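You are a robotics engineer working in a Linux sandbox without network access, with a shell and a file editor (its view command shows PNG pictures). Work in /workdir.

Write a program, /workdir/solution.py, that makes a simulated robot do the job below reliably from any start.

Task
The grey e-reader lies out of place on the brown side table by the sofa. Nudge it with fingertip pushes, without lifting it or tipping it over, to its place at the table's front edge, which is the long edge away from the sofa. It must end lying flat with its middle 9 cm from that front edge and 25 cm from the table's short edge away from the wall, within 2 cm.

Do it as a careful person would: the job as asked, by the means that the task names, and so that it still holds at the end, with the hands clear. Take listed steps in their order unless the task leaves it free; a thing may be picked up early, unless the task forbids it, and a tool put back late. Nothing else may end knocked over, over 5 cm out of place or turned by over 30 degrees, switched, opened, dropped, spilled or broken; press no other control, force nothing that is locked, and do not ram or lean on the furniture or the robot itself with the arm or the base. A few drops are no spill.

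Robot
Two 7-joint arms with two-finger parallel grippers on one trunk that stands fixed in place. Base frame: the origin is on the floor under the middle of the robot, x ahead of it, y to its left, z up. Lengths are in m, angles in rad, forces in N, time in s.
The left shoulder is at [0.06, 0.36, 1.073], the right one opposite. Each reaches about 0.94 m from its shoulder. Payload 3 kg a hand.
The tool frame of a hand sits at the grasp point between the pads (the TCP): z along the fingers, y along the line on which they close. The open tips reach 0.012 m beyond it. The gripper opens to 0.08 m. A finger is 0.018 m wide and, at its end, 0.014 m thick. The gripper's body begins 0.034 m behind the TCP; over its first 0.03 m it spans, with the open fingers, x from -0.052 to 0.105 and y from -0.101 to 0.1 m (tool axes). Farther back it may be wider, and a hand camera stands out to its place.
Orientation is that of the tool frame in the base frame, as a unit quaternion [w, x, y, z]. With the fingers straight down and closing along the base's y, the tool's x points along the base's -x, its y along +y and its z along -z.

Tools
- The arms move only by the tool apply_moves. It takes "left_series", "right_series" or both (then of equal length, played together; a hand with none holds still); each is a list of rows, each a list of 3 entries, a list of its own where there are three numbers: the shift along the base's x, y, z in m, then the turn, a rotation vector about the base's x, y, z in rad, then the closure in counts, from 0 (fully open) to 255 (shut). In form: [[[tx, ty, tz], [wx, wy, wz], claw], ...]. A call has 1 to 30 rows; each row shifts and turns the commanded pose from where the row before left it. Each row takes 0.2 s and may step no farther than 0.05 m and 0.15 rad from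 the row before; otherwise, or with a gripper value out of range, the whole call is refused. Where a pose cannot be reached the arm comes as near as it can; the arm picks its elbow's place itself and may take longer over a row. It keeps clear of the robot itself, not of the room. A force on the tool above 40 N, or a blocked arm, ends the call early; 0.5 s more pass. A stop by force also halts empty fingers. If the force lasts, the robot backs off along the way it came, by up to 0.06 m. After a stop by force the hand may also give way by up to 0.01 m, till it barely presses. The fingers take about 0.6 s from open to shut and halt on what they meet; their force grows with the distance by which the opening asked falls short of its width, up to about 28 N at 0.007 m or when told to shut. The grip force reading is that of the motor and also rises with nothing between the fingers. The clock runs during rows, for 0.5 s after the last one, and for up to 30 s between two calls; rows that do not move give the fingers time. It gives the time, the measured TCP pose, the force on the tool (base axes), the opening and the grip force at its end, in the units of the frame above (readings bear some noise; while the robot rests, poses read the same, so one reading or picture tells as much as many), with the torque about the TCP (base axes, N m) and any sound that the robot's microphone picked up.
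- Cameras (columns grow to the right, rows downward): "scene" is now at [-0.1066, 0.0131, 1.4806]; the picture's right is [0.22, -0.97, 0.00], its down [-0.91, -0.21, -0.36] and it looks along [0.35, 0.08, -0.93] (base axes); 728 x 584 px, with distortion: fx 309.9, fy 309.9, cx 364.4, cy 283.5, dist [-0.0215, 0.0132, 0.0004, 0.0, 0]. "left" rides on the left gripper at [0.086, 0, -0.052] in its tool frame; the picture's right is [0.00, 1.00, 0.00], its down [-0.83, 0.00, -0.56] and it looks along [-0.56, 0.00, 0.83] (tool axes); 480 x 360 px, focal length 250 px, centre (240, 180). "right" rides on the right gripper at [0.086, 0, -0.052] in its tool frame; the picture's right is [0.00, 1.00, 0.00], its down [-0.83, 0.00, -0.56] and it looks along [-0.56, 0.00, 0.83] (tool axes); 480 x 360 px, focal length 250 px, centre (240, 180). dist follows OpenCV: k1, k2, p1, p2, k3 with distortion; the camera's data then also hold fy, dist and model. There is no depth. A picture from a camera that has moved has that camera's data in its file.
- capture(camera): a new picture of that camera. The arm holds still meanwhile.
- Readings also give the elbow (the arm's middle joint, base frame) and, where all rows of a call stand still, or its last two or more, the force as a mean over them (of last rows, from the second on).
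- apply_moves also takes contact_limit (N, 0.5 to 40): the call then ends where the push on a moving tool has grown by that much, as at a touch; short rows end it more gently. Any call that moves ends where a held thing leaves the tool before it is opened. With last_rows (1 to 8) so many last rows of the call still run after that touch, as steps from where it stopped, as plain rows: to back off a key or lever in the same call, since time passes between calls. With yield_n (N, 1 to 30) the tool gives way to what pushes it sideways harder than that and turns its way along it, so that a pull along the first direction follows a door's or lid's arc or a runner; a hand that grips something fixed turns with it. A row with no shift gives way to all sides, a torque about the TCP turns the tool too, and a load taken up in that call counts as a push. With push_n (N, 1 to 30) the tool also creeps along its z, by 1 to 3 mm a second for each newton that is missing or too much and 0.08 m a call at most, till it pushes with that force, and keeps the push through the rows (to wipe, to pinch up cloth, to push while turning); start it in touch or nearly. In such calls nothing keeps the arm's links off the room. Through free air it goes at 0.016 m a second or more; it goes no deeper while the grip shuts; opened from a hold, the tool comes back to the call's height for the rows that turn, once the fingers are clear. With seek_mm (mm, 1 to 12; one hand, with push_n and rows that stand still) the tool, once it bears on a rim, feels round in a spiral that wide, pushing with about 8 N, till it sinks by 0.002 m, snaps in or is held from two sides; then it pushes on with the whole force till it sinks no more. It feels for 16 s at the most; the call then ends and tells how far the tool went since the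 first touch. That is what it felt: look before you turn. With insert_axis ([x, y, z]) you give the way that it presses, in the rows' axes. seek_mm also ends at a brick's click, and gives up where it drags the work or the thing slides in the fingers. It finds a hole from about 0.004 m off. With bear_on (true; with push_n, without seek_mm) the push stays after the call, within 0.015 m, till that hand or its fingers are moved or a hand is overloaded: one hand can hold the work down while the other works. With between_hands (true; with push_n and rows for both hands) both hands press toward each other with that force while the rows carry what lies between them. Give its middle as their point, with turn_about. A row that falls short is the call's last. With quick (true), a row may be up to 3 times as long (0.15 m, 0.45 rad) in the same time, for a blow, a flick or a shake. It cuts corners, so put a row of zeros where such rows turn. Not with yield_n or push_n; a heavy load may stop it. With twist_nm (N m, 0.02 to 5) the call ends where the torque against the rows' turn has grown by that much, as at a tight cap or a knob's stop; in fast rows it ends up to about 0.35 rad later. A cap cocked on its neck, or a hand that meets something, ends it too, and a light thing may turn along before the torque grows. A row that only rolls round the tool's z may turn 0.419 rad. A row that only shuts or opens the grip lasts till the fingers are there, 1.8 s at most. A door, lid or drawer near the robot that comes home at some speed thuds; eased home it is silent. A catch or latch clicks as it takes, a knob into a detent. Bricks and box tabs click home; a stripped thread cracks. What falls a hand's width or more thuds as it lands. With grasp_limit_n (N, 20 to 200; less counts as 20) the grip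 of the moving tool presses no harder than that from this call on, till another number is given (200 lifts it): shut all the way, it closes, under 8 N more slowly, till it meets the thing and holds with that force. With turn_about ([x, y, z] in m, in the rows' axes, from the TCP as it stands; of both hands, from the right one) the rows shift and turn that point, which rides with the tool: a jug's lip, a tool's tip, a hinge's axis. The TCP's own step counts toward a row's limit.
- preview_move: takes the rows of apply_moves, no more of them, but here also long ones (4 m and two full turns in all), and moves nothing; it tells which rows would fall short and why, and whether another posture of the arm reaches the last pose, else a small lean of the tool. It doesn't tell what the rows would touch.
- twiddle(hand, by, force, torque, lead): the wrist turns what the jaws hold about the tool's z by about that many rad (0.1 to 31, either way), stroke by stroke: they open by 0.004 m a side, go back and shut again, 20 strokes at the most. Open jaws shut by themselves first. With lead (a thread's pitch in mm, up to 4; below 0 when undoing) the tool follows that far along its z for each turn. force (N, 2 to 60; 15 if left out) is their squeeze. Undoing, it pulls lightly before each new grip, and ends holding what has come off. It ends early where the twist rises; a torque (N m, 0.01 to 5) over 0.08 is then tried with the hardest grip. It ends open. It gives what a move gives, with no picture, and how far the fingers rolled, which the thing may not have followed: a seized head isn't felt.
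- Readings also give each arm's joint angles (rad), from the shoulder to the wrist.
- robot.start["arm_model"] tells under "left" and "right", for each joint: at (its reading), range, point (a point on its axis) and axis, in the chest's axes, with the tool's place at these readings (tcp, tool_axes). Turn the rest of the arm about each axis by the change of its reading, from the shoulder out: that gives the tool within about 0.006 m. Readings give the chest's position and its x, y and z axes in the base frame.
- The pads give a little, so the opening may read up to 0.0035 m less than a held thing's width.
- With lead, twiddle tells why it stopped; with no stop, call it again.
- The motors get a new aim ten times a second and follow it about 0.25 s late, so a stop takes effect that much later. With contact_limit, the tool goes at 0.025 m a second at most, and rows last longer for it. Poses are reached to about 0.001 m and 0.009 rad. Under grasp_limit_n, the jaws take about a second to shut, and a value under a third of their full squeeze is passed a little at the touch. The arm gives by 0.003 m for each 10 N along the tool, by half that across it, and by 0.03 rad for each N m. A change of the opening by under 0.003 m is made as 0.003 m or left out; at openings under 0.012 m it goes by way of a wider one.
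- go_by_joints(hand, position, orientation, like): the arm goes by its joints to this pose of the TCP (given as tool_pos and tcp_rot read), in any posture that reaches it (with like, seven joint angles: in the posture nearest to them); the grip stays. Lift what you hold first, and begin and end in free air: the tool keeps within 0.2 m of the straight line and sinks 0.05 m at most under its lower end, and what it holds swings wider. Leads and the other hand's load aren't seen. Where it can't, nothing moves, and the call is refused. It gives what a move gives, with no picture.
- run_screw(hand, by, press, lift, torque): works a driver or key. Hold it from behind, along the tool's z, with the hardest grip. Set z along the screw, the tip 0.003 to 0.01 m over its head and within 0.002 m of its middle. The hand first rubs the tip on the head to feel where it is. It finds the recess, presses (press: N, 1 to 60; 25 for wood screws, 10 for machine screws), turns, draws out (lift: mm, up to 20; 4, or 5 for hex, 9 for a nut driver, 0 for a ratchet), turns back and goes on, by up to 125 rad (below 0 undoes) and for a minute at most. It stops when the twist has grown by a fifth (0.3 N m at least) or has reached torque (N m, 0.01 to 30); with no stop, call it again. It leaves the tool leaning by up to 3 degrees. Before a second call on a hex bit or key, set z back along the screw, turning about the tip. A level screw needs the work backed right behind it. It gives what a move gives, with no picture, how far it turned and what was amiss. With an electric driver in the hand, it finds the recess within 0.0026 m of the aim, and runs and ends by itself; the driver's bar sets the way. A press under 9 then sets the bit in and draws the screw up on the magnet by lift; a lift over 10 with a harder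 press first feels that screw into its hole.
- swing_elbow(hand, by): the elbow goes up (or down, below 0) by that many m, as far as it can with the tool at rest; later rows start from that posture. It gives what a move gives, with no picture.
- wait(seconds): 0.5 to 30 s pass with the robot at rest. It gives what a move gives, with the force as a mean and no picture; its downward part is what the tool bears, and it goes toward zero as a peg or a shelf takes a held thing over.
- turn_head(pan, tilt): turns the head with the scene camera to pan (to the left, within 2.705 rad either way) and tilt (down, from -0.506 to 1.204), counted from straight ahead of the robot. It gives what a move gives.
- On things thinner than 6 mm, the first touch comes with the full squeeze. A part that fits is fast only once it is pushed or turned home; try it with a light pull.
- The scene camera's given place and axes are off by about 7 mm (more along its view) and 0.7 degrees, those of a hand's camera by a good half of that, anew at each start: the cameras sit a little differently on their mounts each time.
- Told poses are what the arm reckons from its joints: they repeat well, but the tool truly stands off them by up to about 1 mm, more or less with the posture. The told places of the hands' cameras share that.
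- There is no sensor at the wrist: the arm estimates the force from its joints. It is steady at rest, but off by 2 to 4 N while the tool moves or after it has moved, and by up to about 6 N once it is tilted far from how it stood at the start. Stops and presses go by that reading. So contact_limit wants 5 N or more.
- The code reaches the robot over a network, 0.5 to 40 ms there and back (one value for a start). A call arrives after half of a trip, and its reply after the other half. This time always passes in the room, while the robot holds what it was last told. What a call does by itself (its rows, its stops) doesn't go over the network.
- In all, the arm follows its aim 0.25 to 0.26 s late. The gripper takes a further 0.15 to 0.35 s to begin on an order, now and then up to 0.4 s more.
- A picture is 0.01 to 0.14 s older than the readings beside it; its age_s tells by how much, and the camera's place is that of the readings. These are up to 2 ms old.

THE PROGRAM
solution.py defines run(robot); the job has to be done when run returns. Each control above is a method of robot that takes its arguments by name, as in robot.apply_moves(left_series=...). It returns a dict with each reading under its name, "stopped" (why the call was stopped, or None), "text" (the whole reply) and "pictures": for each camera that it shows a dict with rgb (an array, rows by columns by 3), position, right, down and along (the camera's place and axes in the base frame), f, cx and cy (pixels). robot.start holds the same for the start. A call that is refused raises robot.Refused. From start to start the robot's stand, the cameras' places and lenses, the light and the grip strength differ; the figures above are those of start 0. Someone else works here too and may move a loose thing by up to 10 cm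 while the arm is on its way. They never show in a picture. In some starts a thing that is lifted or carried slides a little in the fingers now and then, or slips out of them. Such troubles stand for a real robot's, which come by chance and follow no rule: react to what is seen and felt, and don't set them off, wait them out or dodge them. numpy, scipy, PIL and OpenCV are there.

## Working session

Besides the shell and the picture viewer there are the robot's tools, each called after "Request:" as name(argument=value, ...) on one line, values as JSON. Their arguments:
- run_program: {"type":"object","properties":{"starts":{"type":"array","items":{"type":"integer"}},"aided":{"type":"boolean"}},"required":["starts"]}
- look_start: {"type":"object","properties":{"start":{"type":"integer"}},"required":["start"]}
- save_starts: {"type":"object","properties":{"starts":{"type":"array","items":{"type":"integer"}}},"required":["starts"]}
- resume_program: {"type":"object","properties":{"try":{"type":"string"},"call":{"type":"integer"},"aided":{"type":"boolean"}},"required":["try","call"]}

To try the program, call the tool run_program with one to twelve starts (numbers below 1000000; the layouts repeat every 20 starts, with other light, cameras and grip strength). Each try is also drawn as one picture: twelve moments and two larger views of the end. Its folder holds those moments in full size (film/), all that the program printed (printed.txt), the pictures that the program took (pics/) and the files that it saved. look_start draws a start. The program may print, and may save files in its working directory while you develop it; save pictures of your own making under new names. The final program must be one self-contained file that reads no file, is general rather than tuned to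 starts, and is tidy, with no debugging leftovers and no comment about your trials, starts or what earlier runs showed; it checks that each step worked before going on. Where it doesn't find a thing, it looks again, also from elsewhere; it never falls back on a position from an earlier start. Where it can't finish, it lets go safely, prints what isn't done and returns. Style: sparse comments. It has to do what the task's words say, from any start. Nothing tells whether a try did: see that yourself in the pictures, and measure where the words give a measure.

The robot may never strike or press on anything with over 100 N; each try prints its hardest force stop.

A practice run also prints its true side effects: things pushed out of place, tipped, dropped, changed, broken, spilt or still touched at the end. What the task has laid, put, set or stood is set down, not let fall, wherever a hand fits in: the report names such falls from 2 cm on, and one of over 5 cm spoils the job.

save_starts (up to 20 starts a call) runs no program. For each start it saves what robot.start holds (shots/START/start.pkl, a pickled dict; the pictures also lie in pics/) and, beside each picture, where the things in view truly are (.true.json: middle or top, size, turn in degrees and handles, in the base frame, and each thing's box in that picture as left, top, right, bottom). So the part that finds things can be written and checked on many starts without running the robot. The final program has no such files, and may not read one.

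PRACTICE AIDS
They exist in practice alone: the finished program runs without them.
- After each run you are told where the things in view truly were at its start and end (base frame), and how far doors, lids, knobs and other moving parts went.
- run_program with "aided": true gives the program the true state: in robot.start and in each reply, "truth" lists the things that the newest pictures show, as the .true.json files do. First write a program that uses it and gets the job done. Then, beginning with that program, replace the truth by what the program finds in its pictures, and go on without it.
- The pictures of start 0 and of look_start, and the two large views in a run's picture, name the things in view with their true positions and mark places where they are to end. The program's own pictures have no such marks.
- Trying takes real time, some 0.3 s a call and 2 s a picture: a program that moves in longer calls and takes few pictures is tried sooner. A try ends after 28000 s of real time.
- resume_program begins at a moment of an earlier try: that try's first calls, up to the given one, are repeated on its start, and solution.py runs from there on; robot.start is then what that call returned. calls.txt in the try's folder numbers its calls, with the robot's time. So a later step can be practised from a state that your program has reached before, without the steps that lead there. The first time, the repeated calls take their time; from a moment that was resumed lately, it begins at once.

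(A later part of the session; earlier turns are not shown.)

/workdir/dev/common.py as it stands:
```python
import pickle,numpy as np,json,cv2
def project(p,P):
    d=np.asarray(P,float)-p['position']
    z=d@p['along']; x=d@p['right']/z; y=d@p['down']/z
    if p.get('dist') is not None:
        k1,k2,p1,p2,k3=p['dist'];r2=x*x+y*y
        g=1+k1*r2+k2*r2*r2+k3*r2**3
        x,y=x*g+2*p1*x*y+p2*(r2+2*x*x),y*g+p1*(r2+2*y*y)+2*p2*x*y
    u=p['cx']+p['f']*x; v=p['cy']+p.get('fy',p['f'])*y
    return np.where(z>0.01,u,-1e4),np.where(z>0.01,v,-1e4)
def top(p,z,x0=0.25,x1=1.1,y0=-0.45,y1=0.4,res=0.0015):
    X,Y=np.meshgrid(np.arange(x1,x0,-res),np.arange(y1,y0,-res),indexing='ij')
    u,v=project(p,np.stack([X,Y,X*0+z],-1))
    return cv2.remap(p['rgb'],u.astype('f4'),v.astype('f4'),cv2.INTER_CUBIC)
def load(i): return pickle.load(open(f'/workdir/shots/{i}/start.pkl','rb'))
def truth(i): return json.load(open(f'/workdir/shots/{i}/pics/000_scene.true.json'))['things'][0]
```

```bash
cd /workdir; cat > solution.py <<'E'
import pickle
import numpy as np
from scipy.spatial.transform import Rotation as Rot

DOWN = Rot.from_matrix(np.diag([-1.0, 1.0, -1.0]))

def run(robot):
    st = {'r': robot.start}
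    log = []
    def pose(h):
        q = st['r'][h + '_tcp_rot']
        return np.array(st['r'][h + '_tool_pos']), Rot.from_quat([q[1], q[2], q[3], q[0]])
    def move(h, p, yaw=0.0, tilt=0.0, step=0.04, claw=255, **kw):
        R = Rot.from_euler('z', yaw) * Rot.from_euler('y', tilt) * DOWN
        p0, R0 = pose(h)
        d = np.array(p) - p0
        w = (R * R0.inv()).as_rotvec()
        n = int(max(1, np.ceil(np.linalg.norm(d) / step), np.ceil(np.linalg.norm(w) / 0.12)))
        n = min(n, 30)
        st['r'] = robot.apply_moves(**{h + '_series': [[list(d / n), list(w / n), claw]] * n}, **kw)
        r = st['r']
        print(h, np.round(p, 4), '->', r[h + '_tool_pos'], r['stopped'], r[h + '_contact_force'], r[h + '_joint angles'], list(r.get('pictures', {})), r['clock'], [(t['name'], t['centre'], t.get('yaw')) for t in r.get('truth', [])])
    def shot(c):
        r = robot.capture(camera=c)
        log.append((c, r))
        return r
    print(robot.start.get('truth'))
    c = np.array([t for t in robot.start['truth'] if t['name'] == 'e-reader'][0]['centre'])
    for h in ('left', 'right'):
        p, _ = pose(h)
        move(h, [p[0] - 0.03, p[1], 0.9])
    print(st['r']['text'])
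    move('left', [0.42, 0.33, 0.92])
    move('right', [0.45, -0.33, 0.92])
    print(shot('scene')['text'])
    move('right', [c[0] - 0.03, c[1], 0.92], 0.0, 0.35)
    shot('right'); shot('scene')
    move('right', [c[0] - 0.03, c[1] + 0.05, 0.87], 0.0, 0.0)
    shot('right')
    move('right', [c[0] - 0.05, c[1] - 0.15, 0.87], -0.3, 0.0)
    shot('right')
    move('right', [c[0] - 0.05, c[1] - 0.25, 0.87], -0.3, 0.0)
    r = shot('right')
    t = [t for t in shot('scene')['truth'] if t['name'] == 'e-reader'][0]
    c = np.array(t['centre'])
    yaw = np.radians(t['yaw'] + 180)
    n = np.array([np.cos(yaw), np.sin(yaw), 0])
    s = c - 0.08 * n
    move('right', [s[0], s[1], 0.72], yaw)
    shot('right')
    move('right', [s[0], s[1], 0.62], yaw)
    shot('right'); shot('scene')
    move('right', [s[0], s[1], 0.578], yaw)
    shot('right')
    move('right', [s[0], s[1], 0.553], yaw, step=0.001, contact_limit=6)
    print(st['r']['text'])
    z = pose('right')[0][2]
    move('right', [s[0], s[1], z + 0.003], yaw)
    move('right', [s[0], s[1], z + 0.003], yaw)
    shot('right')
    e = s + 0.12 * n
    move('right', [e[0], e[1], z + 0.003], yaw, step=0.008)
    shot('right')
    e = e - 0.015 * n
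    move('right', [e[0], e[1], z + 0.003], yaw, step=0.008)
    move('right', [e[0], e[1], 0.72], yaw)
    shot('right')
    print(robot.preview_move(right_series=[[[0.3, 0.2, -0.1], [0, 0, 0], 255]]))
    print({k: v for k, v in robot.preview_move(right_series=[[[0.0, 0.02, -0.1], [0, 0, 0], 255]]).items()})
    pickle.dump(log, open('log.pkl', 'wb'))
E
```

```text
(no output)
```

Request:
run_program(starts=[0], aided=true)

```text
start 0: the program ran to its end; ended at 29 s after 33 calls; force stops 0; side effects: none; picture: runs/003_start0/film.png
truly, at the start (base frame, m): e-reader middle [0.58, -0.085, 0.554], turned -110.0 degrees
truly, at the end (base frame, m): e-reader middle [0.615, 0.008, 0.554], turned -110.0 degrees
nger_gap: 0.0
left_grip_force: 21.6
left_joint angles: [0.162, -0.286, -0.087, 2.834, -0.051, 0.593, 0.12]
left_elbow: [0.051, 0.3691, 1.399]
right_tool_pos: [0.5534, -0.1598, 0.5626]
right_tcp_rot: [-0.001, -0.574, 0.819, 0.001]
right_contact_force: [-1.5, 0.1, 1.5]
right_wrist_torque: [0.11, -0.17, 0.12]
right_finger_gap: 0.0
right_grip_force: 21.5
right_joint angles: [0.265, 1.11, 0.059, 1.909, -0.389, 0.134, -0.545]
right_elbow: [0.3671, -0.2711, 1.1402]
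right joints allow a turn about the tool's z of: [3.665, -3.665]
chest position: [-0.0, -0.0001, 1.073]
chest axes: [[1.0, 0.0, 0.0], [0.0, 1.0, 0.0], [0.0, 0.0, 1.0]]
head pan, tilt: [0.227, 1.201]
stopped in row 18 (right hand): the force on the tool changed by as much as was asked; the commanded pose now lies on the row's line, as far along as the tool got
right [ 0.5526 -0.1602  0.5656] -> [0.5527, -0.1611, 0.5652] None [-2.1, 0.8, 1.3] [0.278, 1.1, 0.049, 1.922, -0.387, 0.126, -0.531] [] 22.4 [('e-reader', [0.58, -0.085, 0.554], -110.0)]
right [ 0.5526 -0.1602  0.5656] -> [0.552, -0.1595, 0.5652] None [-1.4, 0.5, 1.8] [0.278, 1.1, 0.049, 1.922, -0.391, 0.126, -0.534] [] 23.2 [('e-reader', [0.58, -0.085, 0.554], -110.0)]
right [ 0.5937 -0.0474  0.5656] -> [0.5945, -0.0467, 0.5659] None [-0.7, -1.0, 1.6] [0.386, 1.223, 0.126, 1.574, -0.326, 0.37, -0.49] [] 26.7 [('e-reader', [0.615, 0.008, 0.554], -110.0)]
right [ 0.5886 -0.0615  0.5656] -> [0.5883, -0.0621, 0.5651] None [-0.4, 0.3, 0.8] [0.37, 1.203, 0.117, 1.63, -0.335, 0.333, -0.494] [] 27.7 [('e-reader', [0.615, 0.008, 0.554], -110.0)]
right [ 0.5886 -0.0615  0.72  ] -> [0.5892, -0.0619, 0.7204] None [-2.0, -0.4, -0.2] [0.307, 0.794, 0.188, 1.915, -0.311, 0.454, -0.504] [] 29.2 [('e-reader', [0.615, 0.008, 0.554], -110.0)]
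{'stopped': None, 'text': 'right hand would fall short: row 1 (row 1: the arm is stretched; short by 0.193 m and 0.0 rad; no clear posture reaches the last pose from here)', 'right hand would fall short': 'row 1 (row 1: the arm is stretched; short by 0.193 m and 0.0 rad; no clear posture reaches the last pose from here)', 'truth': [{'name': 'e-reader', 'centre': [0.615, 0.008, 0.554], 'size': [0.1, 0.125, 0.009], 'yaw': -110.0, 'tilt': 0, 'foot_top_z': [0.55, 0.559]}], 'pictures': {}}
{'stopped': None, 'text': 'every row is in reach', 'every row is in reach': '', 'truth': [{'name': 'e-reader', 'centre': [0.615, 0.008, 0.554], 'size': [0.1, 0.125, 0.009], 'yaw': -110.0, 'tilt': 0, 'foot_top_z': [0.55, 0.559]}], 'pictures': {}}
```

```bash
cd /workdir; ls runs/003_start0 runs/003_start0/*/; cat runs/003_start0/printed.txt runs/003_start0/calls.txt | cut -c1-330
```

```text
runs/003_start0:
calls.txt
film
film.png
log.pkl
pics
printed.txt
solution.py

runs/003_start0/film/:
00_0s.png
01_6s.png
02_6s.png
03_6s.png
04_8s.png
05_12s.png
06_12s.png
07_17s.png
08_22s.png
09_27s.png
10_27s.png
11_29s.png

runs/003_start0/pics/:
000_left.json
000_left.png
000_right.json
000_right.png
000_scene.json
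000_scene.png
006_scene.json
006_scene.png
008_right.json
008_right.png
009_scene.json
009_scene.png
011_right.json
011_right.png
013_right.json
013_right.png
015_right.json
015_right.png
016_scene.json
016_scene.png
018_right.json
018_right.png
020_right.json
020_right.png
021_scene.json
021_scene.png
023_right.json
023_right.png
028_right.json
028_right.png
031_right.json
031_right.png
034_right.json
034_right.png
[{'name': 'e-reader', 'centre': [0.58, -0.085, 0.554], 'size': [0.1, 0.125, 0.009], 'yaw': -110.0, 'tilt': 0, 'foot_top_z': [0.55, 0.559]}]
left [0.591  0.2374 0.9   ] -> [0.5908, 0.2376, 0.8998] None [1.2, 0.9, -1.2] [0.25, 0.243, -0.023, 2.239, 0.014, 0.66, 0.218] [] 1.6 [('e-reader', [0.58, -0.085, 0.554], -110.0)]
right [ 0.5391 -0.3754  0.9   ] -> [0.5388, -0.3757, 0.9003] None [-0.9, 0.5, 0.6] [0.052, 0.086, -0.084, 2.47, 0.01, 0.585, -0.033] [] 3.0 [('e-reader', [0.58, -0.085, 0.554], -110.0)]
clock: 3.0
left_tool_pos: [0.591, 0.2371, 0.9]
left_tcp_rot: [-0.001, -0.001, 1.0, -0.002]
left_contact_force: [2.5, 0.4, -0.1]
left_wrist_torque: [-0.18, 0.32, -0.01]
left_finger_gap: 0.0
left_grip_force: 21.7
left_joint angles: [0.25, 0.244, -0.023, 2.236, 0.014, 0.661, 0.218]
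left_elbow: [0.212, 0.3231, 1.3601]
right_tool_pos: [0.5388, -0.3757, 0.9003]
right_tcp_rot: [0.002, 0.003, 1.0, -0.001]
right_contact_force: [-0.9, 0.5, 0.6]
right_wrist_torque: [0.07, -0.09, -0.05]
right_finger_gap: 0.0
right_grip_force: 22.4
right_joint angles: [0.052, 0.086, -0.084, 2.47, 0.01, 0.585, -0.033]
right_elbow: [0.169, -0.3608, 1.3811]
right joints allow a turn about the tool's z of: [2.094, -3.665]
chest position: [-0.0, -0.0001, 1.073]
chest axes: [[1.0, 0.0, 0.0], [0.0, 1.0, 0.0], [0.0, 0.0, 1.0]]
head pan, tilt: [0.227, 1.201]
left [0.42 0.33 0.92] -> [0.4203, 0.3299, 0.9194] None [1.7, -0.4, 0.0] [0.162, -0.284, -0.089, 2.836, -0.049, 0.586, 0.119] [] 4.5 [('e-reader', [0.58, -0.085, 0.554], -110.0)]
right [ 0.45 -0.33  0.92] -> [0.4494, -0.3294, 0.9207] None [-0.9, -1.0, 1.4] [0.101, -0.199, -0.026, 2.745, -0.012, 0.59, 0.084] [] 5.8 [('e-reader', [0.58, -0.085, 0.554], -110.0)]
taken
right [ 0.55  -0.085  0.92 ] -> [0.5509, -0.0851, 0.9193] None [-1.2, 0.4, 0.9] [0.309, 0.41, 0.169, 1.88, 0.103, 1.183, 0.417] [] 7.8 [('e-reader', [0.58, -0.085, 0.554], -110.0)]
right [ 0.55  -0.035  0.87 ] -> [0.55, -0.0358, 0.8706] None [-1.1, -0.9, 1.9] [0.457, 0.405, 0.127, 2.086, -0.087, 0.649, 0.644] [] 9.2 [('e-reader', [0.58, -0.085, 0.554], -110.0)]
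right [ 0.53  -0.235  0.87 ] -> [0.5294, -0.2351, 0.8701] None [-0.9, 0.8, 1.4] [0.251, 0.175, 0.007, 2.449, 0.002, 0.518, 0.555] [] 11.0 [('e-reader', [0.58, -0.085, 0.554], -110.0)]
right [ 0.53  -0.335  0.87 ] -> [0.5304, -0.3339, 0.87] None [-0.5, 1.2, 1.9] [0.124, 0.143, -0.066, 2.498, 0.023, 0.504, 0.342] [] 12.1 [('e-reader', [0.58, -0.085, 0.554], -110.0)]
right [ 0.5526 -0.1602  0.72  ] -> [0.5528, -0.1596, 0.7204] None [-1.7, -1.2, 2.6] [0.175, 0.668, 0.164, 2.194, -0.354, 0.298, -0.583] [] 15.3 [('e-reader', [0.58, -0.085, 0.554], -110.0)]
right [ 0.5526 -0.1602  0.62  ] -> [0.5519, -0.161, 0.6203] None [-1.3, 0.5, 2.8] [0.239, 0.942, 0.086, 2.039, -0.387, 0.178, -0.55] [] 16.5 [('e-reader', [0.58, -0.085, 0.554], -110.0)]
right [ 0.5526 -0.1602  0.578 ] -> [0.5528, -0.1602, 0.5767] None [-1.6, -0.5, 1.4] [0.26, 1.068, 0.065, 1.943, -0.389, 0.145, -0.545] [] 17.5 [('e-reader', [0.58, -0.085, 0.554], -110.0)]
right [ 0.5526 -0.1602  0.553 ] -> [0.5534, -0.1598, 0.5626] stopped in row 18 (right hand): the force on the tool changed by as much as was asked; the commanded pose now lies on the row's line, as far along as the tool got [-1.5, 0.1, 1.5] [0.265, 1.11, 0.059, 1.909, -0.389, 0.134, -0.545] [] 21.7 [('e-reader', [0.58, -0.085, 0
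clock: 21.7
left_tool_pos: [0.4198, 0.3301, 0.9199]
left_tcp_rot: [0.0, 0.0, 1.0, 0.002]
left_contact_force: [1.1, -1.4, 1.1]
left_wrist_torque: [0.03, 0.24, 0.11]
left_finger_gap: 0.0
left_grip_force: 21.6
left_joint angles: [0.162, -0.286, -0.087, 2.834, -0.051, 0.593, 0.12]
left_elbow: [0.051, 0.3691, 1.399]
right_tool_pos: [0.5534, -0.1598, 0.5626]
right_tcp_rot: [-0.001, -0.574, 0.819, 0.001]
right_contact_force: [-1.5, 0.1, 1.5]
right_wrist_torque: [0.11, -0.17, 0.12]
right_finger_gap: 0.0
right_grip_force: 21.5
right_joint angles: [0.265, 1.11, 0.059, 1.909, -0.389, 0.134, -0.545]
right_elbow: [0.3671, -0.2711, 1.1402]
right joints allow a turn about the tool's z of: [3.665, -3.665]
chest position: [-0.0, -0.0001, 1.073]
chest axes: [[1.0, 0.0, 0.0], [0.0, 1.0, 0.0], [0.0, 0.0, 1.0]]
head pan, tilt: [0.227, 1.201]
stopped in row 18 (right hand): the force on the tool changed by as much as was asked; the commanded pose now lies on the row's line, as far along as the tool got
right [ 0.5526 -0.1602  0.5656] -> [0.5527, -0.1611, 0.5652] None [-2.1, 0.8, 1.3] [0.278, 1.1, 0.049, 1.922, -0.387, 0.126, -0.531] [] 22.4 [('e-reader', [0.58, -0.085, 0.554], -110.0)]
right [ 0.5526 -0.1602  0.5656] -> [0.552, -0.1595, 0.5652] None [-1.4, 0.5, 1.8] [0.278, 1.1, 0.049, 1.922, -0.391, 0.126, -0.534] [] 23.2 [('e-reader', [0.58, -0.085, 0.554], -110.0)]
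right [ 0.5937 -0.0474  0.5656] -> [0.5945, -0.0467, 0.5659] None [-0.7, -1.0, 1.6] [0.386, 1.223, 0.126, 1.574, -0.326, 0.37, -0.49] [] 26.7 [('e-reader', [0.615, 0.008, 0.554], -110.0)]
right [ 0.5886 -0.0615  0.5656] -> [0.5883, -0.0621, 0.5651] None [-0.4, 0.3, 0.8] [0.37, 1.203, 0.117, 1.63, -0.335, 0.333, -0.494] [] 27.7 [('e-reader', [0.615, 0.008, 0.554], -110.0)]
right [ 0.5886 -0.0615  0.72  ] -> [0.5892, -0.0619, 0.7204] None [-2.0, -0.4, -0.2] [0.307, 0.794, 0.188, 1.915, -0.311, 0.454, -0.504] [] 29.2 [('e-reader', [0.615, 0.008, 0.554], -110.0)]
{'stopped': None, 'text': 'right hand would fall short: row 1 (row 1: the arm is stretched; short by 0.193 m and 0.0 rad; no clear posture reaches the last pose from here)', 'right hand would fall short': 'row 1 (row 1: the arm is stretched; short by 0.193 m and 0.0 rad; no clear posture reaches the last pose from here)', 'truth
{'stopped': None, 'text': 'every row is in reach', 'every row is in reach': '', 'truth': [{'name': 'e-reader', 'centre': [0.615, 0.008, 0.554], 'size': [0.1, 0.125, 0.009], 'yaw': -110.0, 'tilt': 0, 'foot_top_z': [0.55, 0.559]}], 'pictures': {}}
1 1.6 s apply_moves
2 3.0 s apply_moves
3 4.5 s apply_moves
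4 5.8 s apply_moves
5 5.8 s capture
6 7.8 s apply_moves
7 7.8 s capture
8 7.9 s capture
9 9.2 s apply_moves
10 9.2 s capture
11 11.0 s apply_moves
12 11.0 s capture
13 12.1 s apply_moves
14 12.2 s capture
15 12.2 s capture
16 15.3 s apply_moves
17 15.4 s capture
18 16.5 s apply_moves
19 16.5 s capture
20 16.6 s capture
21 17.5 s apply_moves
22 17.5 s capture
23 21.7 s apply_moves
24 22.4 s apply_moves
25 23.2 s apply_moves
26 23.2 s capture
27 26.7 s apply_moves
28 26.8 s capture
29 27.7 s apply_moves
30 29.2 s apply_moves
31 29.2 s capture
32 29.2 s preview_move
33 29.3 s preview_move
```

View /workdir/runs/003_start0/film.png

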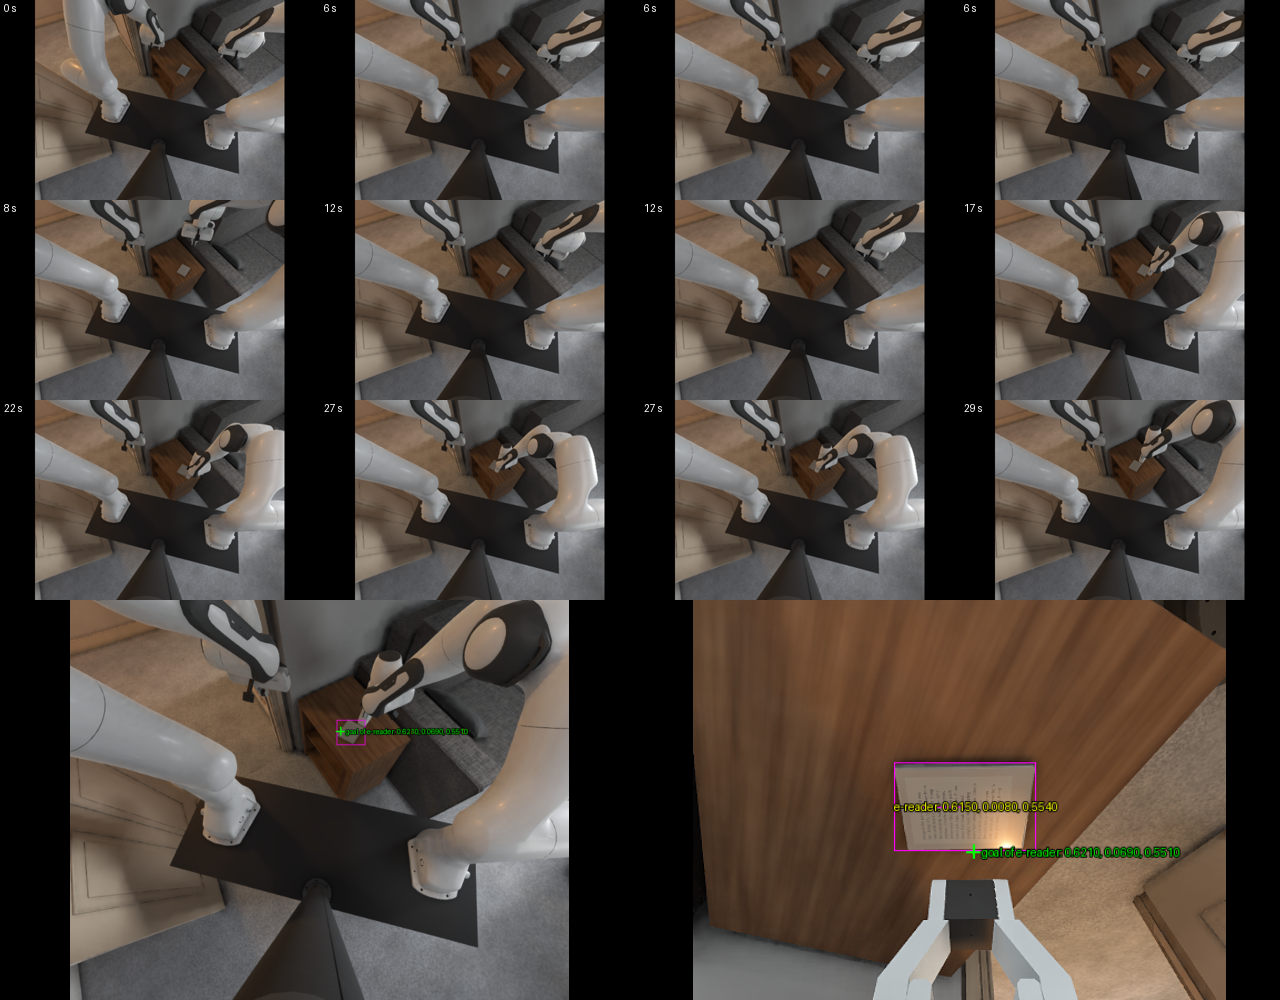

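```bash
cd /workdir/dev; python3 -c "
from common import *
log=pickle.load(open('../runs/003_start0/log.pkl','rb'))
ims=[r['pictures'][c]['rgb'][:,:,::-1] for c,r in log if c!='scene']
print(len(ims), list(log[1][1].keys()), {k:v for k,v in log[1][1]['pictures']['right'].items() if k!='rgb'})
while len(ims)<12: ims.append(ims[0]*0)
cv2.imwrite('t.png',np.vstack([np.hstack(ims[i:i+4]) for i in (0,4,8)]))
ims=[top(r['pictures'][c],0.55,y0=-0.55,y1=0.4)[:,:,::-1] for c,r in log[:7] if 1]
cv2.imwrite('t2.png',np.vstack([np.hstack(ims[0:3]),np.hstack(ims[3:6])]))
"
```

```text
10 ['stopped', 'text', 'taken', 'truth', 'pictures'] {'position': array([ 0.4877, -0.0846,  0.9991]), 'right': array([-0.0039,  1.    ,  0.0016]), 'down': array([0.9725, 0.0035, 0.2329]), 'along': array([ 0.2329,  0.0024, -0.9726]), 'f': 249.7, 'cx': 240.0, 'cy': 180.0, 'age_s': 0.024}
```

View /workdir/dev/t.png

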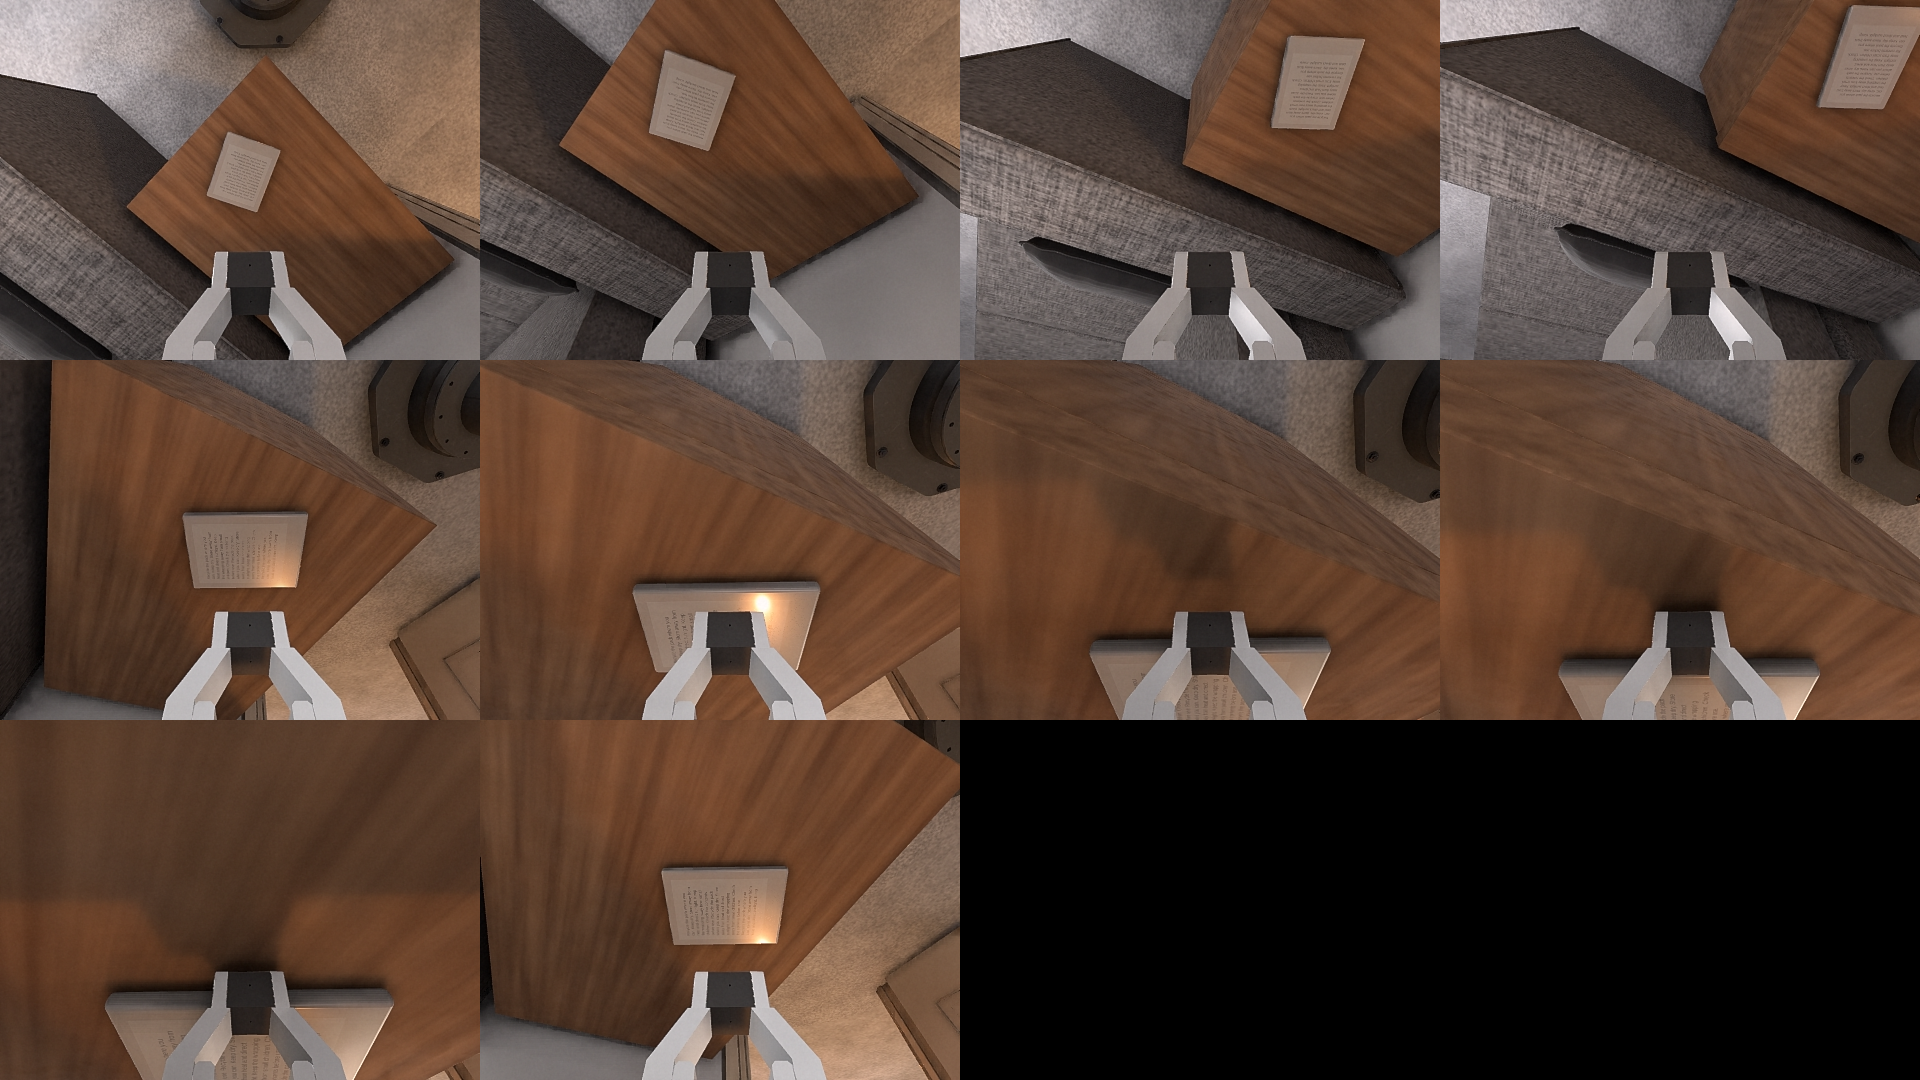

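View /workdir/dev/t2.png

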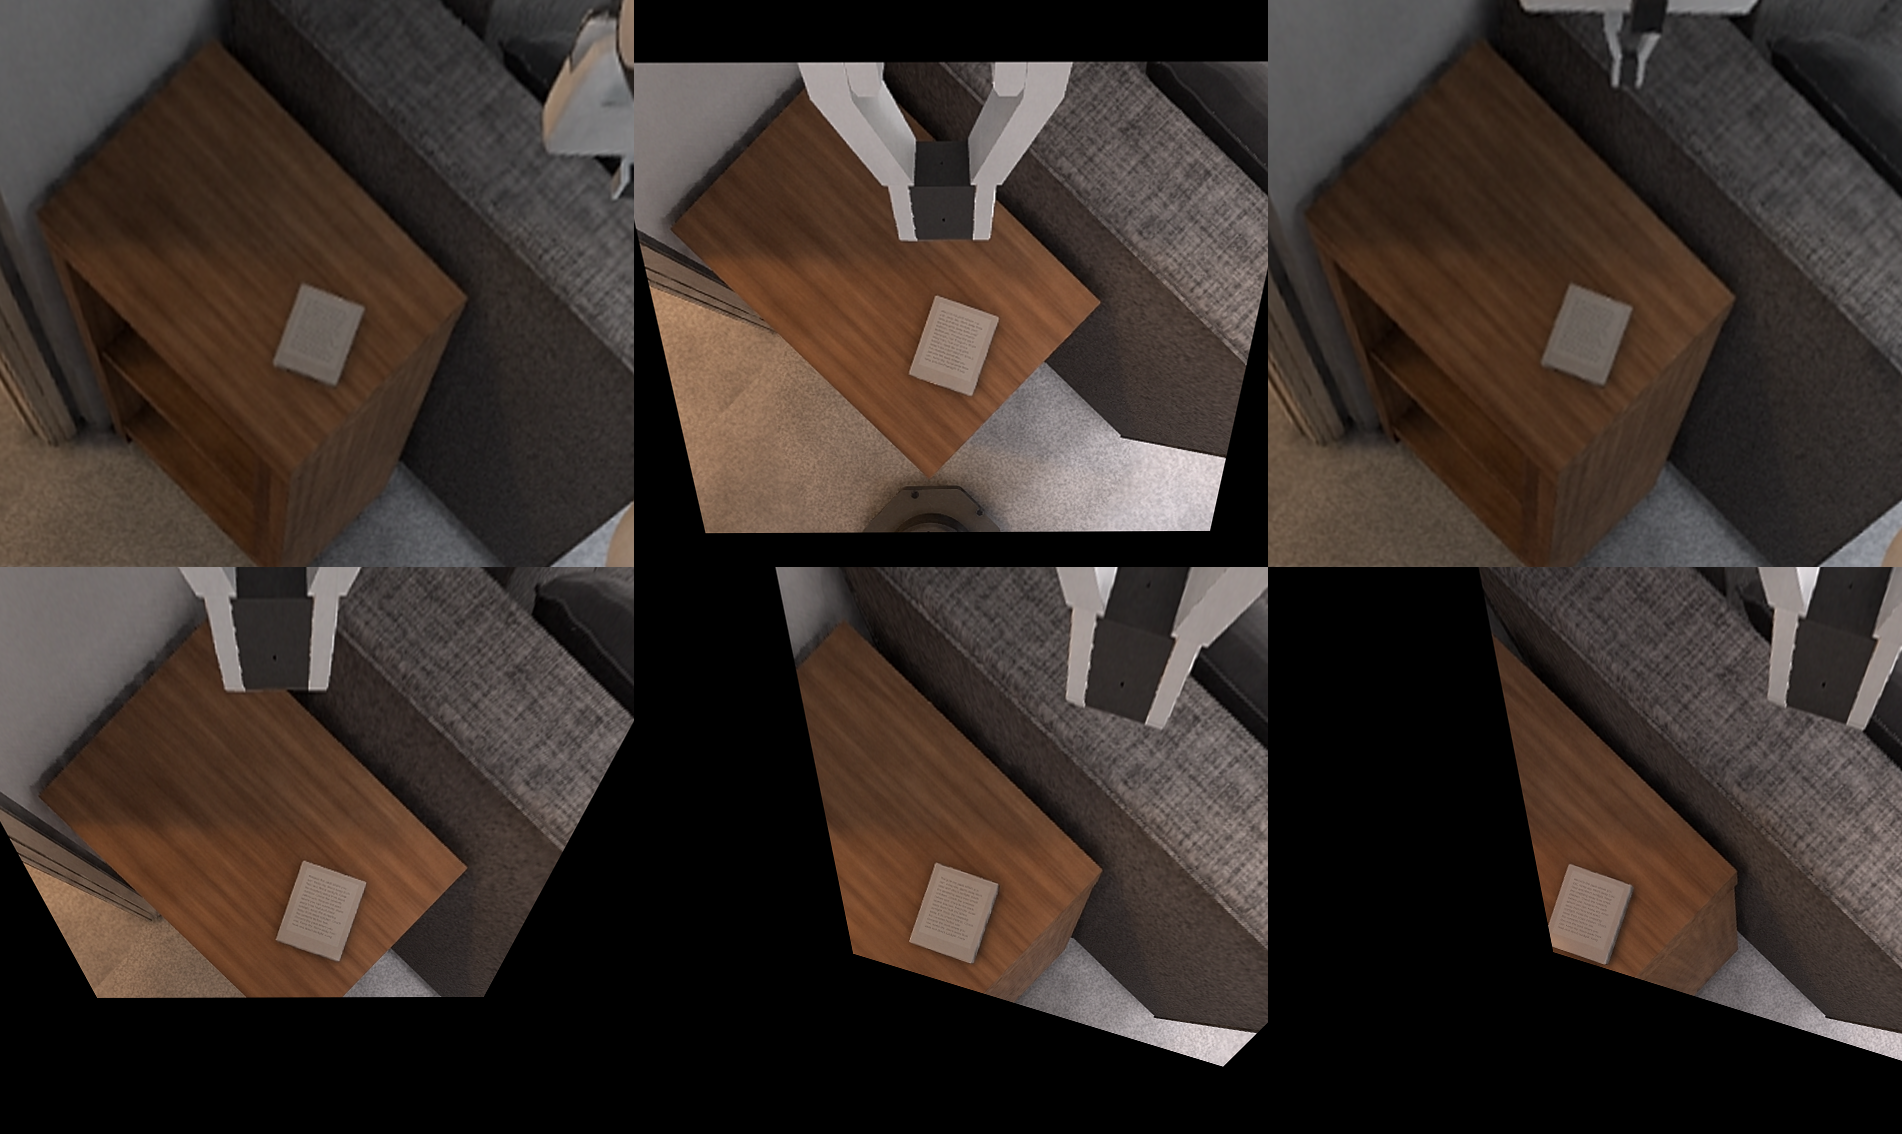

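```bash
cd /workdir/dev; cat > g.py <<'E'
from common import *
log=pickle.load(open('../runs/003_start0/log.pkl','rb'))
P=[r['pictures'][c] for c,r in log if c!='scene']
a=np.array([1,1,0])/2**.5;b=np.array([1,-1,0])/2**.5
O=np.array([0.621,0.069,0])-0.25*a-0.09*b
print(O)
def view(p,z):
    A,B=np.meshgrid(np.arange(-0.3,0.7,0.001),np.arange(-0.1,0.75,0.001),indexing='ij')
    X=O+A[...,None]*a+B[...,None]*b; X[...,2]=z
    u,v=project(p,X)
    return cv2.remap(p['rgb'],u.astype('f4'),v.astype('f4'),cv2.INTER_CUBIC)
for z in np.arange(0.54,0.72,0.01):
    g=[cv2.GaussianBlur(view(P[k],z).astype('f4').mean(2),(0,0),1.5) for k in (2,3)]
    g=[(x-cv2.GaussianBlur(x,(0,0),8))[250:400,570:650] for x in g]
    print(round(z,3),np.corrcoef(g[0].ravel(),g[1].ravel())[0,1])
ims=[view(P[0],0.55),view(P[3],0.62)]
for im in ims:
    for k in range(0,850,50): cv2.line(im,(k,0),(k,20),(0,255,0),1); cv2.putText(im,'%d'%(k/10-10),(k,35),0,0.4,(0,255,0))
    for k in range(0,1000,50): cv2.line(im,(0,k),(20,k),(0,255,0),1); cv2.putText(im,'%d'%(k/10-30),(22,k),0,0.4,(0,255,0))
cv2.imwrite('t.png',np.hstack(ims)[:,:,::-1])
E
python3 g.py
```

```text
[ 0.38058369 -0.04413708  0.        ]
0.54 0.12820184151347871
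0.55 0.1291544425245493
0.56 0.05288758005702494
0.57 -0.03489840456029985
0.58 -0.006053187538434226
0.59 -0.014044960881506956
0.6 -0.06882231160790253
0.61 -0.09644559156697213
0.62 -0.024678472165875782
0.63 0.17188870323750874
0.64 0.24031259271096236
0.65 0.1240053220863613
0.66 0.07498676652888052
0.67 0.12639413453971288
0.68 0.24811376463439486
0.69 0.18126555669004926
0.7 0.05597232301129291
0.71 0.026787026351227795
```

View /workdir/dev/t.png

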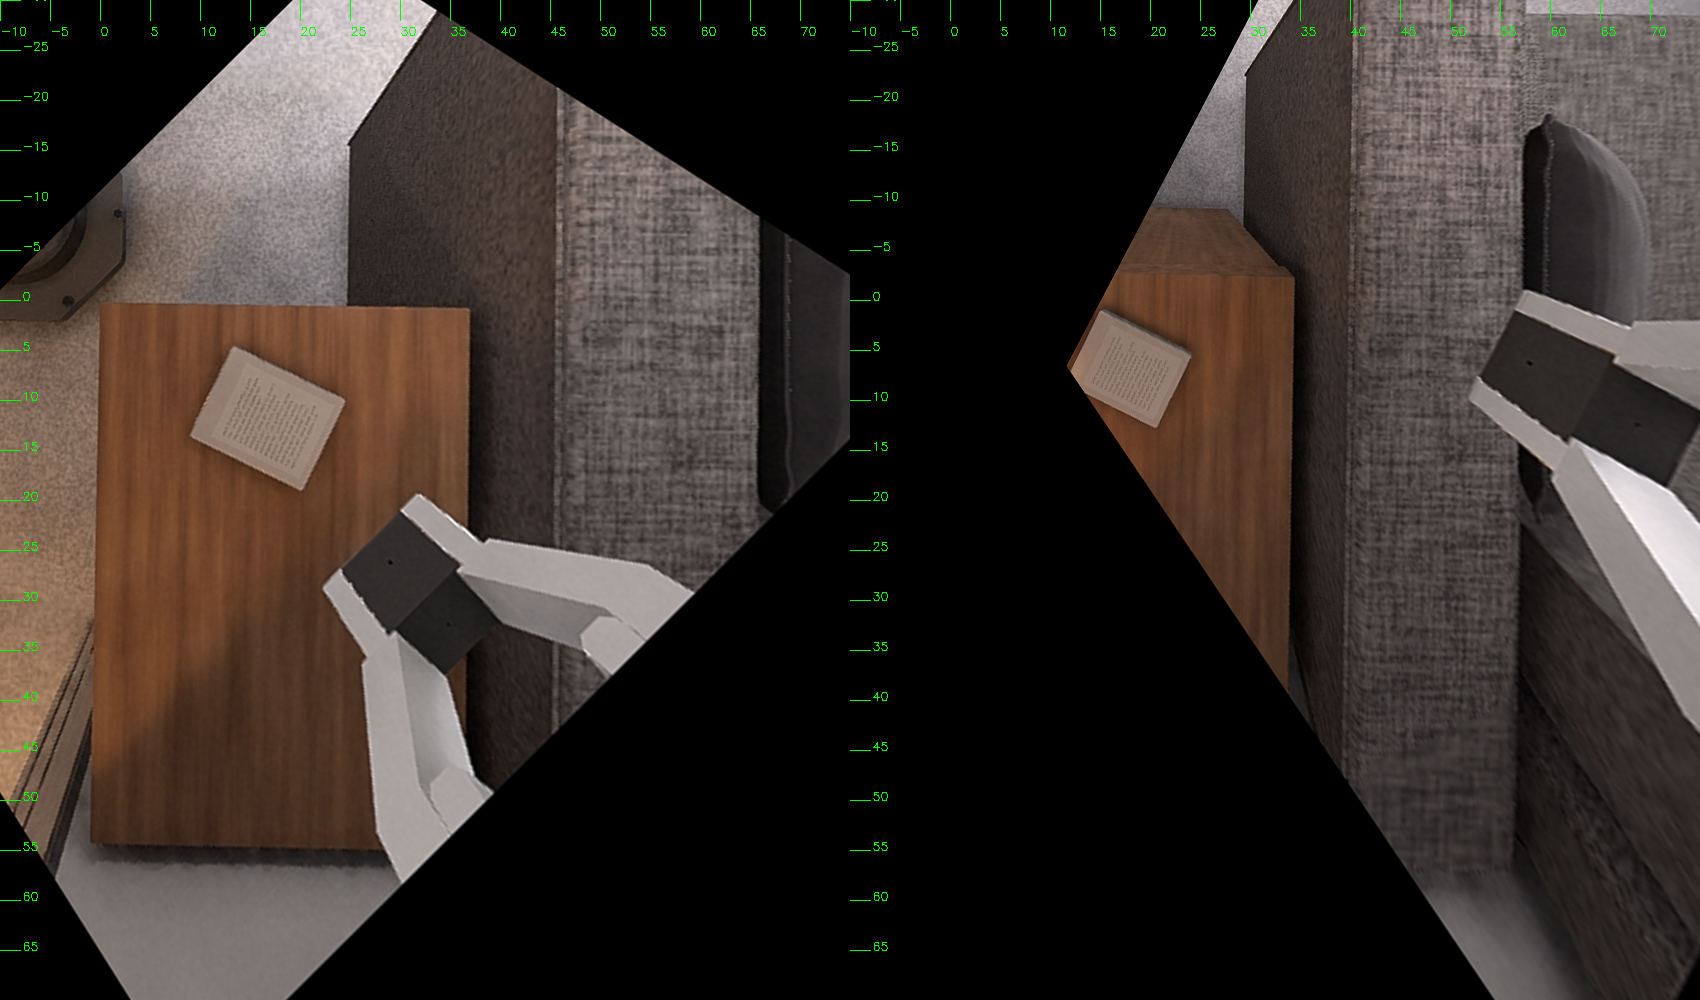

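```bash
cd /workdir; cat > solution.py <<'E'
import pickle
import numpy as np
from scipy.spatial.transform import Rotation as Rot

DOWN = Rot.from_matrix(np.diag([-1.0, 1.0, -1.0]))

def run(robot):
    st = {'r': robot.start, 'c': None}
    log = []
    rng = np.random.default_rng(int(robot.start['left_tool_pos'][0] * 1e4))
    def pose(h):
        q = st['r'][h + '_tcp_rot']
        return np.array(st['r'][h + '_tool_pos']), Rot.from_quat([q[1], q[2], q[3], q[0]])
    def note(r, tag):
        t = [t for t in r.get('truth', []) if t['name'] == 'e-reader']
        if t:
            c = (t[0]['centre'], t[0]['yaw'])
            if c != st['c']:
                print(tag, 'reader', c, 'clock', st['r']['clock'])
                st['c'] = c
    def move(h, p, yaw=0.0, tilt=0.0, step=0.04, claw=255, tag='move', **kw):
        R = Rot.from_euler('z', yaw) * Rot.from_euler('y', tilt) * DOWN
        p0, R0 = pose(h)
        d = np.array(p) - p0
        w = (R * R0.inv()).as_rotvec()
        n = int(max(1, np.ceil(np.linalg.norm(d) / step), np.ceil(np.linalg.norm(w) / 0.12)))
        n = min(n, 30)
        st['r'] = robot.apply_moves(**{h + '_series': [[list(d / n), list(w / n), claw]] * n}, **kw)
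        r = st['r']
        err = np.linalg.norm(np.array(r[h + '_tool_pos']) - p)
        if (err > 0.003 or r['stopped']) and tag != 'touch':
            print(tag, h, np.round(p, 4), '->', r[h + '_tool_pos'], r['stopped'])
        note(r, tag + ' ' + h + str(np.round(p, 2)))
    def shot(c, tag):
        r = robot.capture(camera=c)
        log.append((tag, c, r['pictures'][c], st['c'], None if c == 'scene' else (st['r'][c + '_tool_pos'], st['r'][c + '_tcp_rot'])))
        note(r, 'shot')
        log[-1] = log[-1][:3] + (st['c'],) + log[-1][4:]
    note(robot.start, 'start')
    c0 = c = np.array(st['c'][0])
    for h in ('left', 'right'):
        p, _ = pose(h)
        move(h, [p[0] - 0.03, p[1], 0.9])
    move('left', [0.42, 0.33, 0.92])
    move('right', [0.45, -0.33, 0.92])
    shot('scene', 'parked')
    move('left', [c[0] - 0.04, c[1] + 0.03, 0.92], 0.0, 0.35)
    shot('left', 'survey')
    move('left', [0.42, 0.33, 0.92])
    move('right', [c[0] - 0.04, c[1], 0.92], 0.0, 0.35)
    shot('right', 'survey')
    for k in range(3):
        c = np.array(st['c'][0])
        yaw = np.radians(st['c'][1] + 180)
        n = np.array([np.cos(yaw), np.sin(yaw), 0])
        t = np.array([-n[1], n[0], 0])
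        dev = np.radians(rng.choice([20, 30, 40]))
        d = n * np.cos(dev) + t * np.sin(dev)
        s = c - 0.059 / np.cos(dev) * d - 0.015 * n
        move('right', [s[0], s[1], 0.72], yaw)
        if np.linalg.norm(np.array(st['c'][0]) - c) > 0.005: continue
        shot('right', 'hover')
        move('right', [s[0], s[1], 0.59], yaw)
        if np.linalg.norm(np.array(st['c'][0]) - c) > 0.005:
            move('right', [s[0], s[1], 0.72], yaw)
            continue
        break
    move('right', [s[0], s[1], 0.572], yaw)
    move('right', [s[0], s[1], 0.553], yaw, step=0.001, contact_limit=6, tag='touch')
    z = pose('right')[0][2]
    print('touch', z, st['r']['right_contact_force'])
    move('right', [s[0], s[1], z + 0.003], yaw)
    s = s + 0.014 * n
    move('right', [s[0], s[1], z + 0.003], yaw, step=0.008)
    e = s + 0.09 * d
    move('right', [e[0], e[1], z + 0.003], yaw, step=0.008, tag='push')
    print('dev', np.degrees(dev), 'err n,t', np.round([(np.array(st['c'][0]) - c - 0.089 * d) @ v for v in (n, t)], 4))
    shot('right', 'contact')
    e = e - 0.015 * n
    move('right', [e[0], e[1], z + 0.003], yaw, step=0.008)
    move('right', [e[0], e[1], 0.72], yaw)
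    shot('right', 'hover')
    move('right', [c0[0] - 0.06, c0[1] + 0.05, 0.92], 0.0, 0.35)
    shot('right', 'survey')
    shot('scene', 'end')
    pickle.dump((c0, log), open('log.pkl', 'wb'))
E
```

```text
(no output)
```

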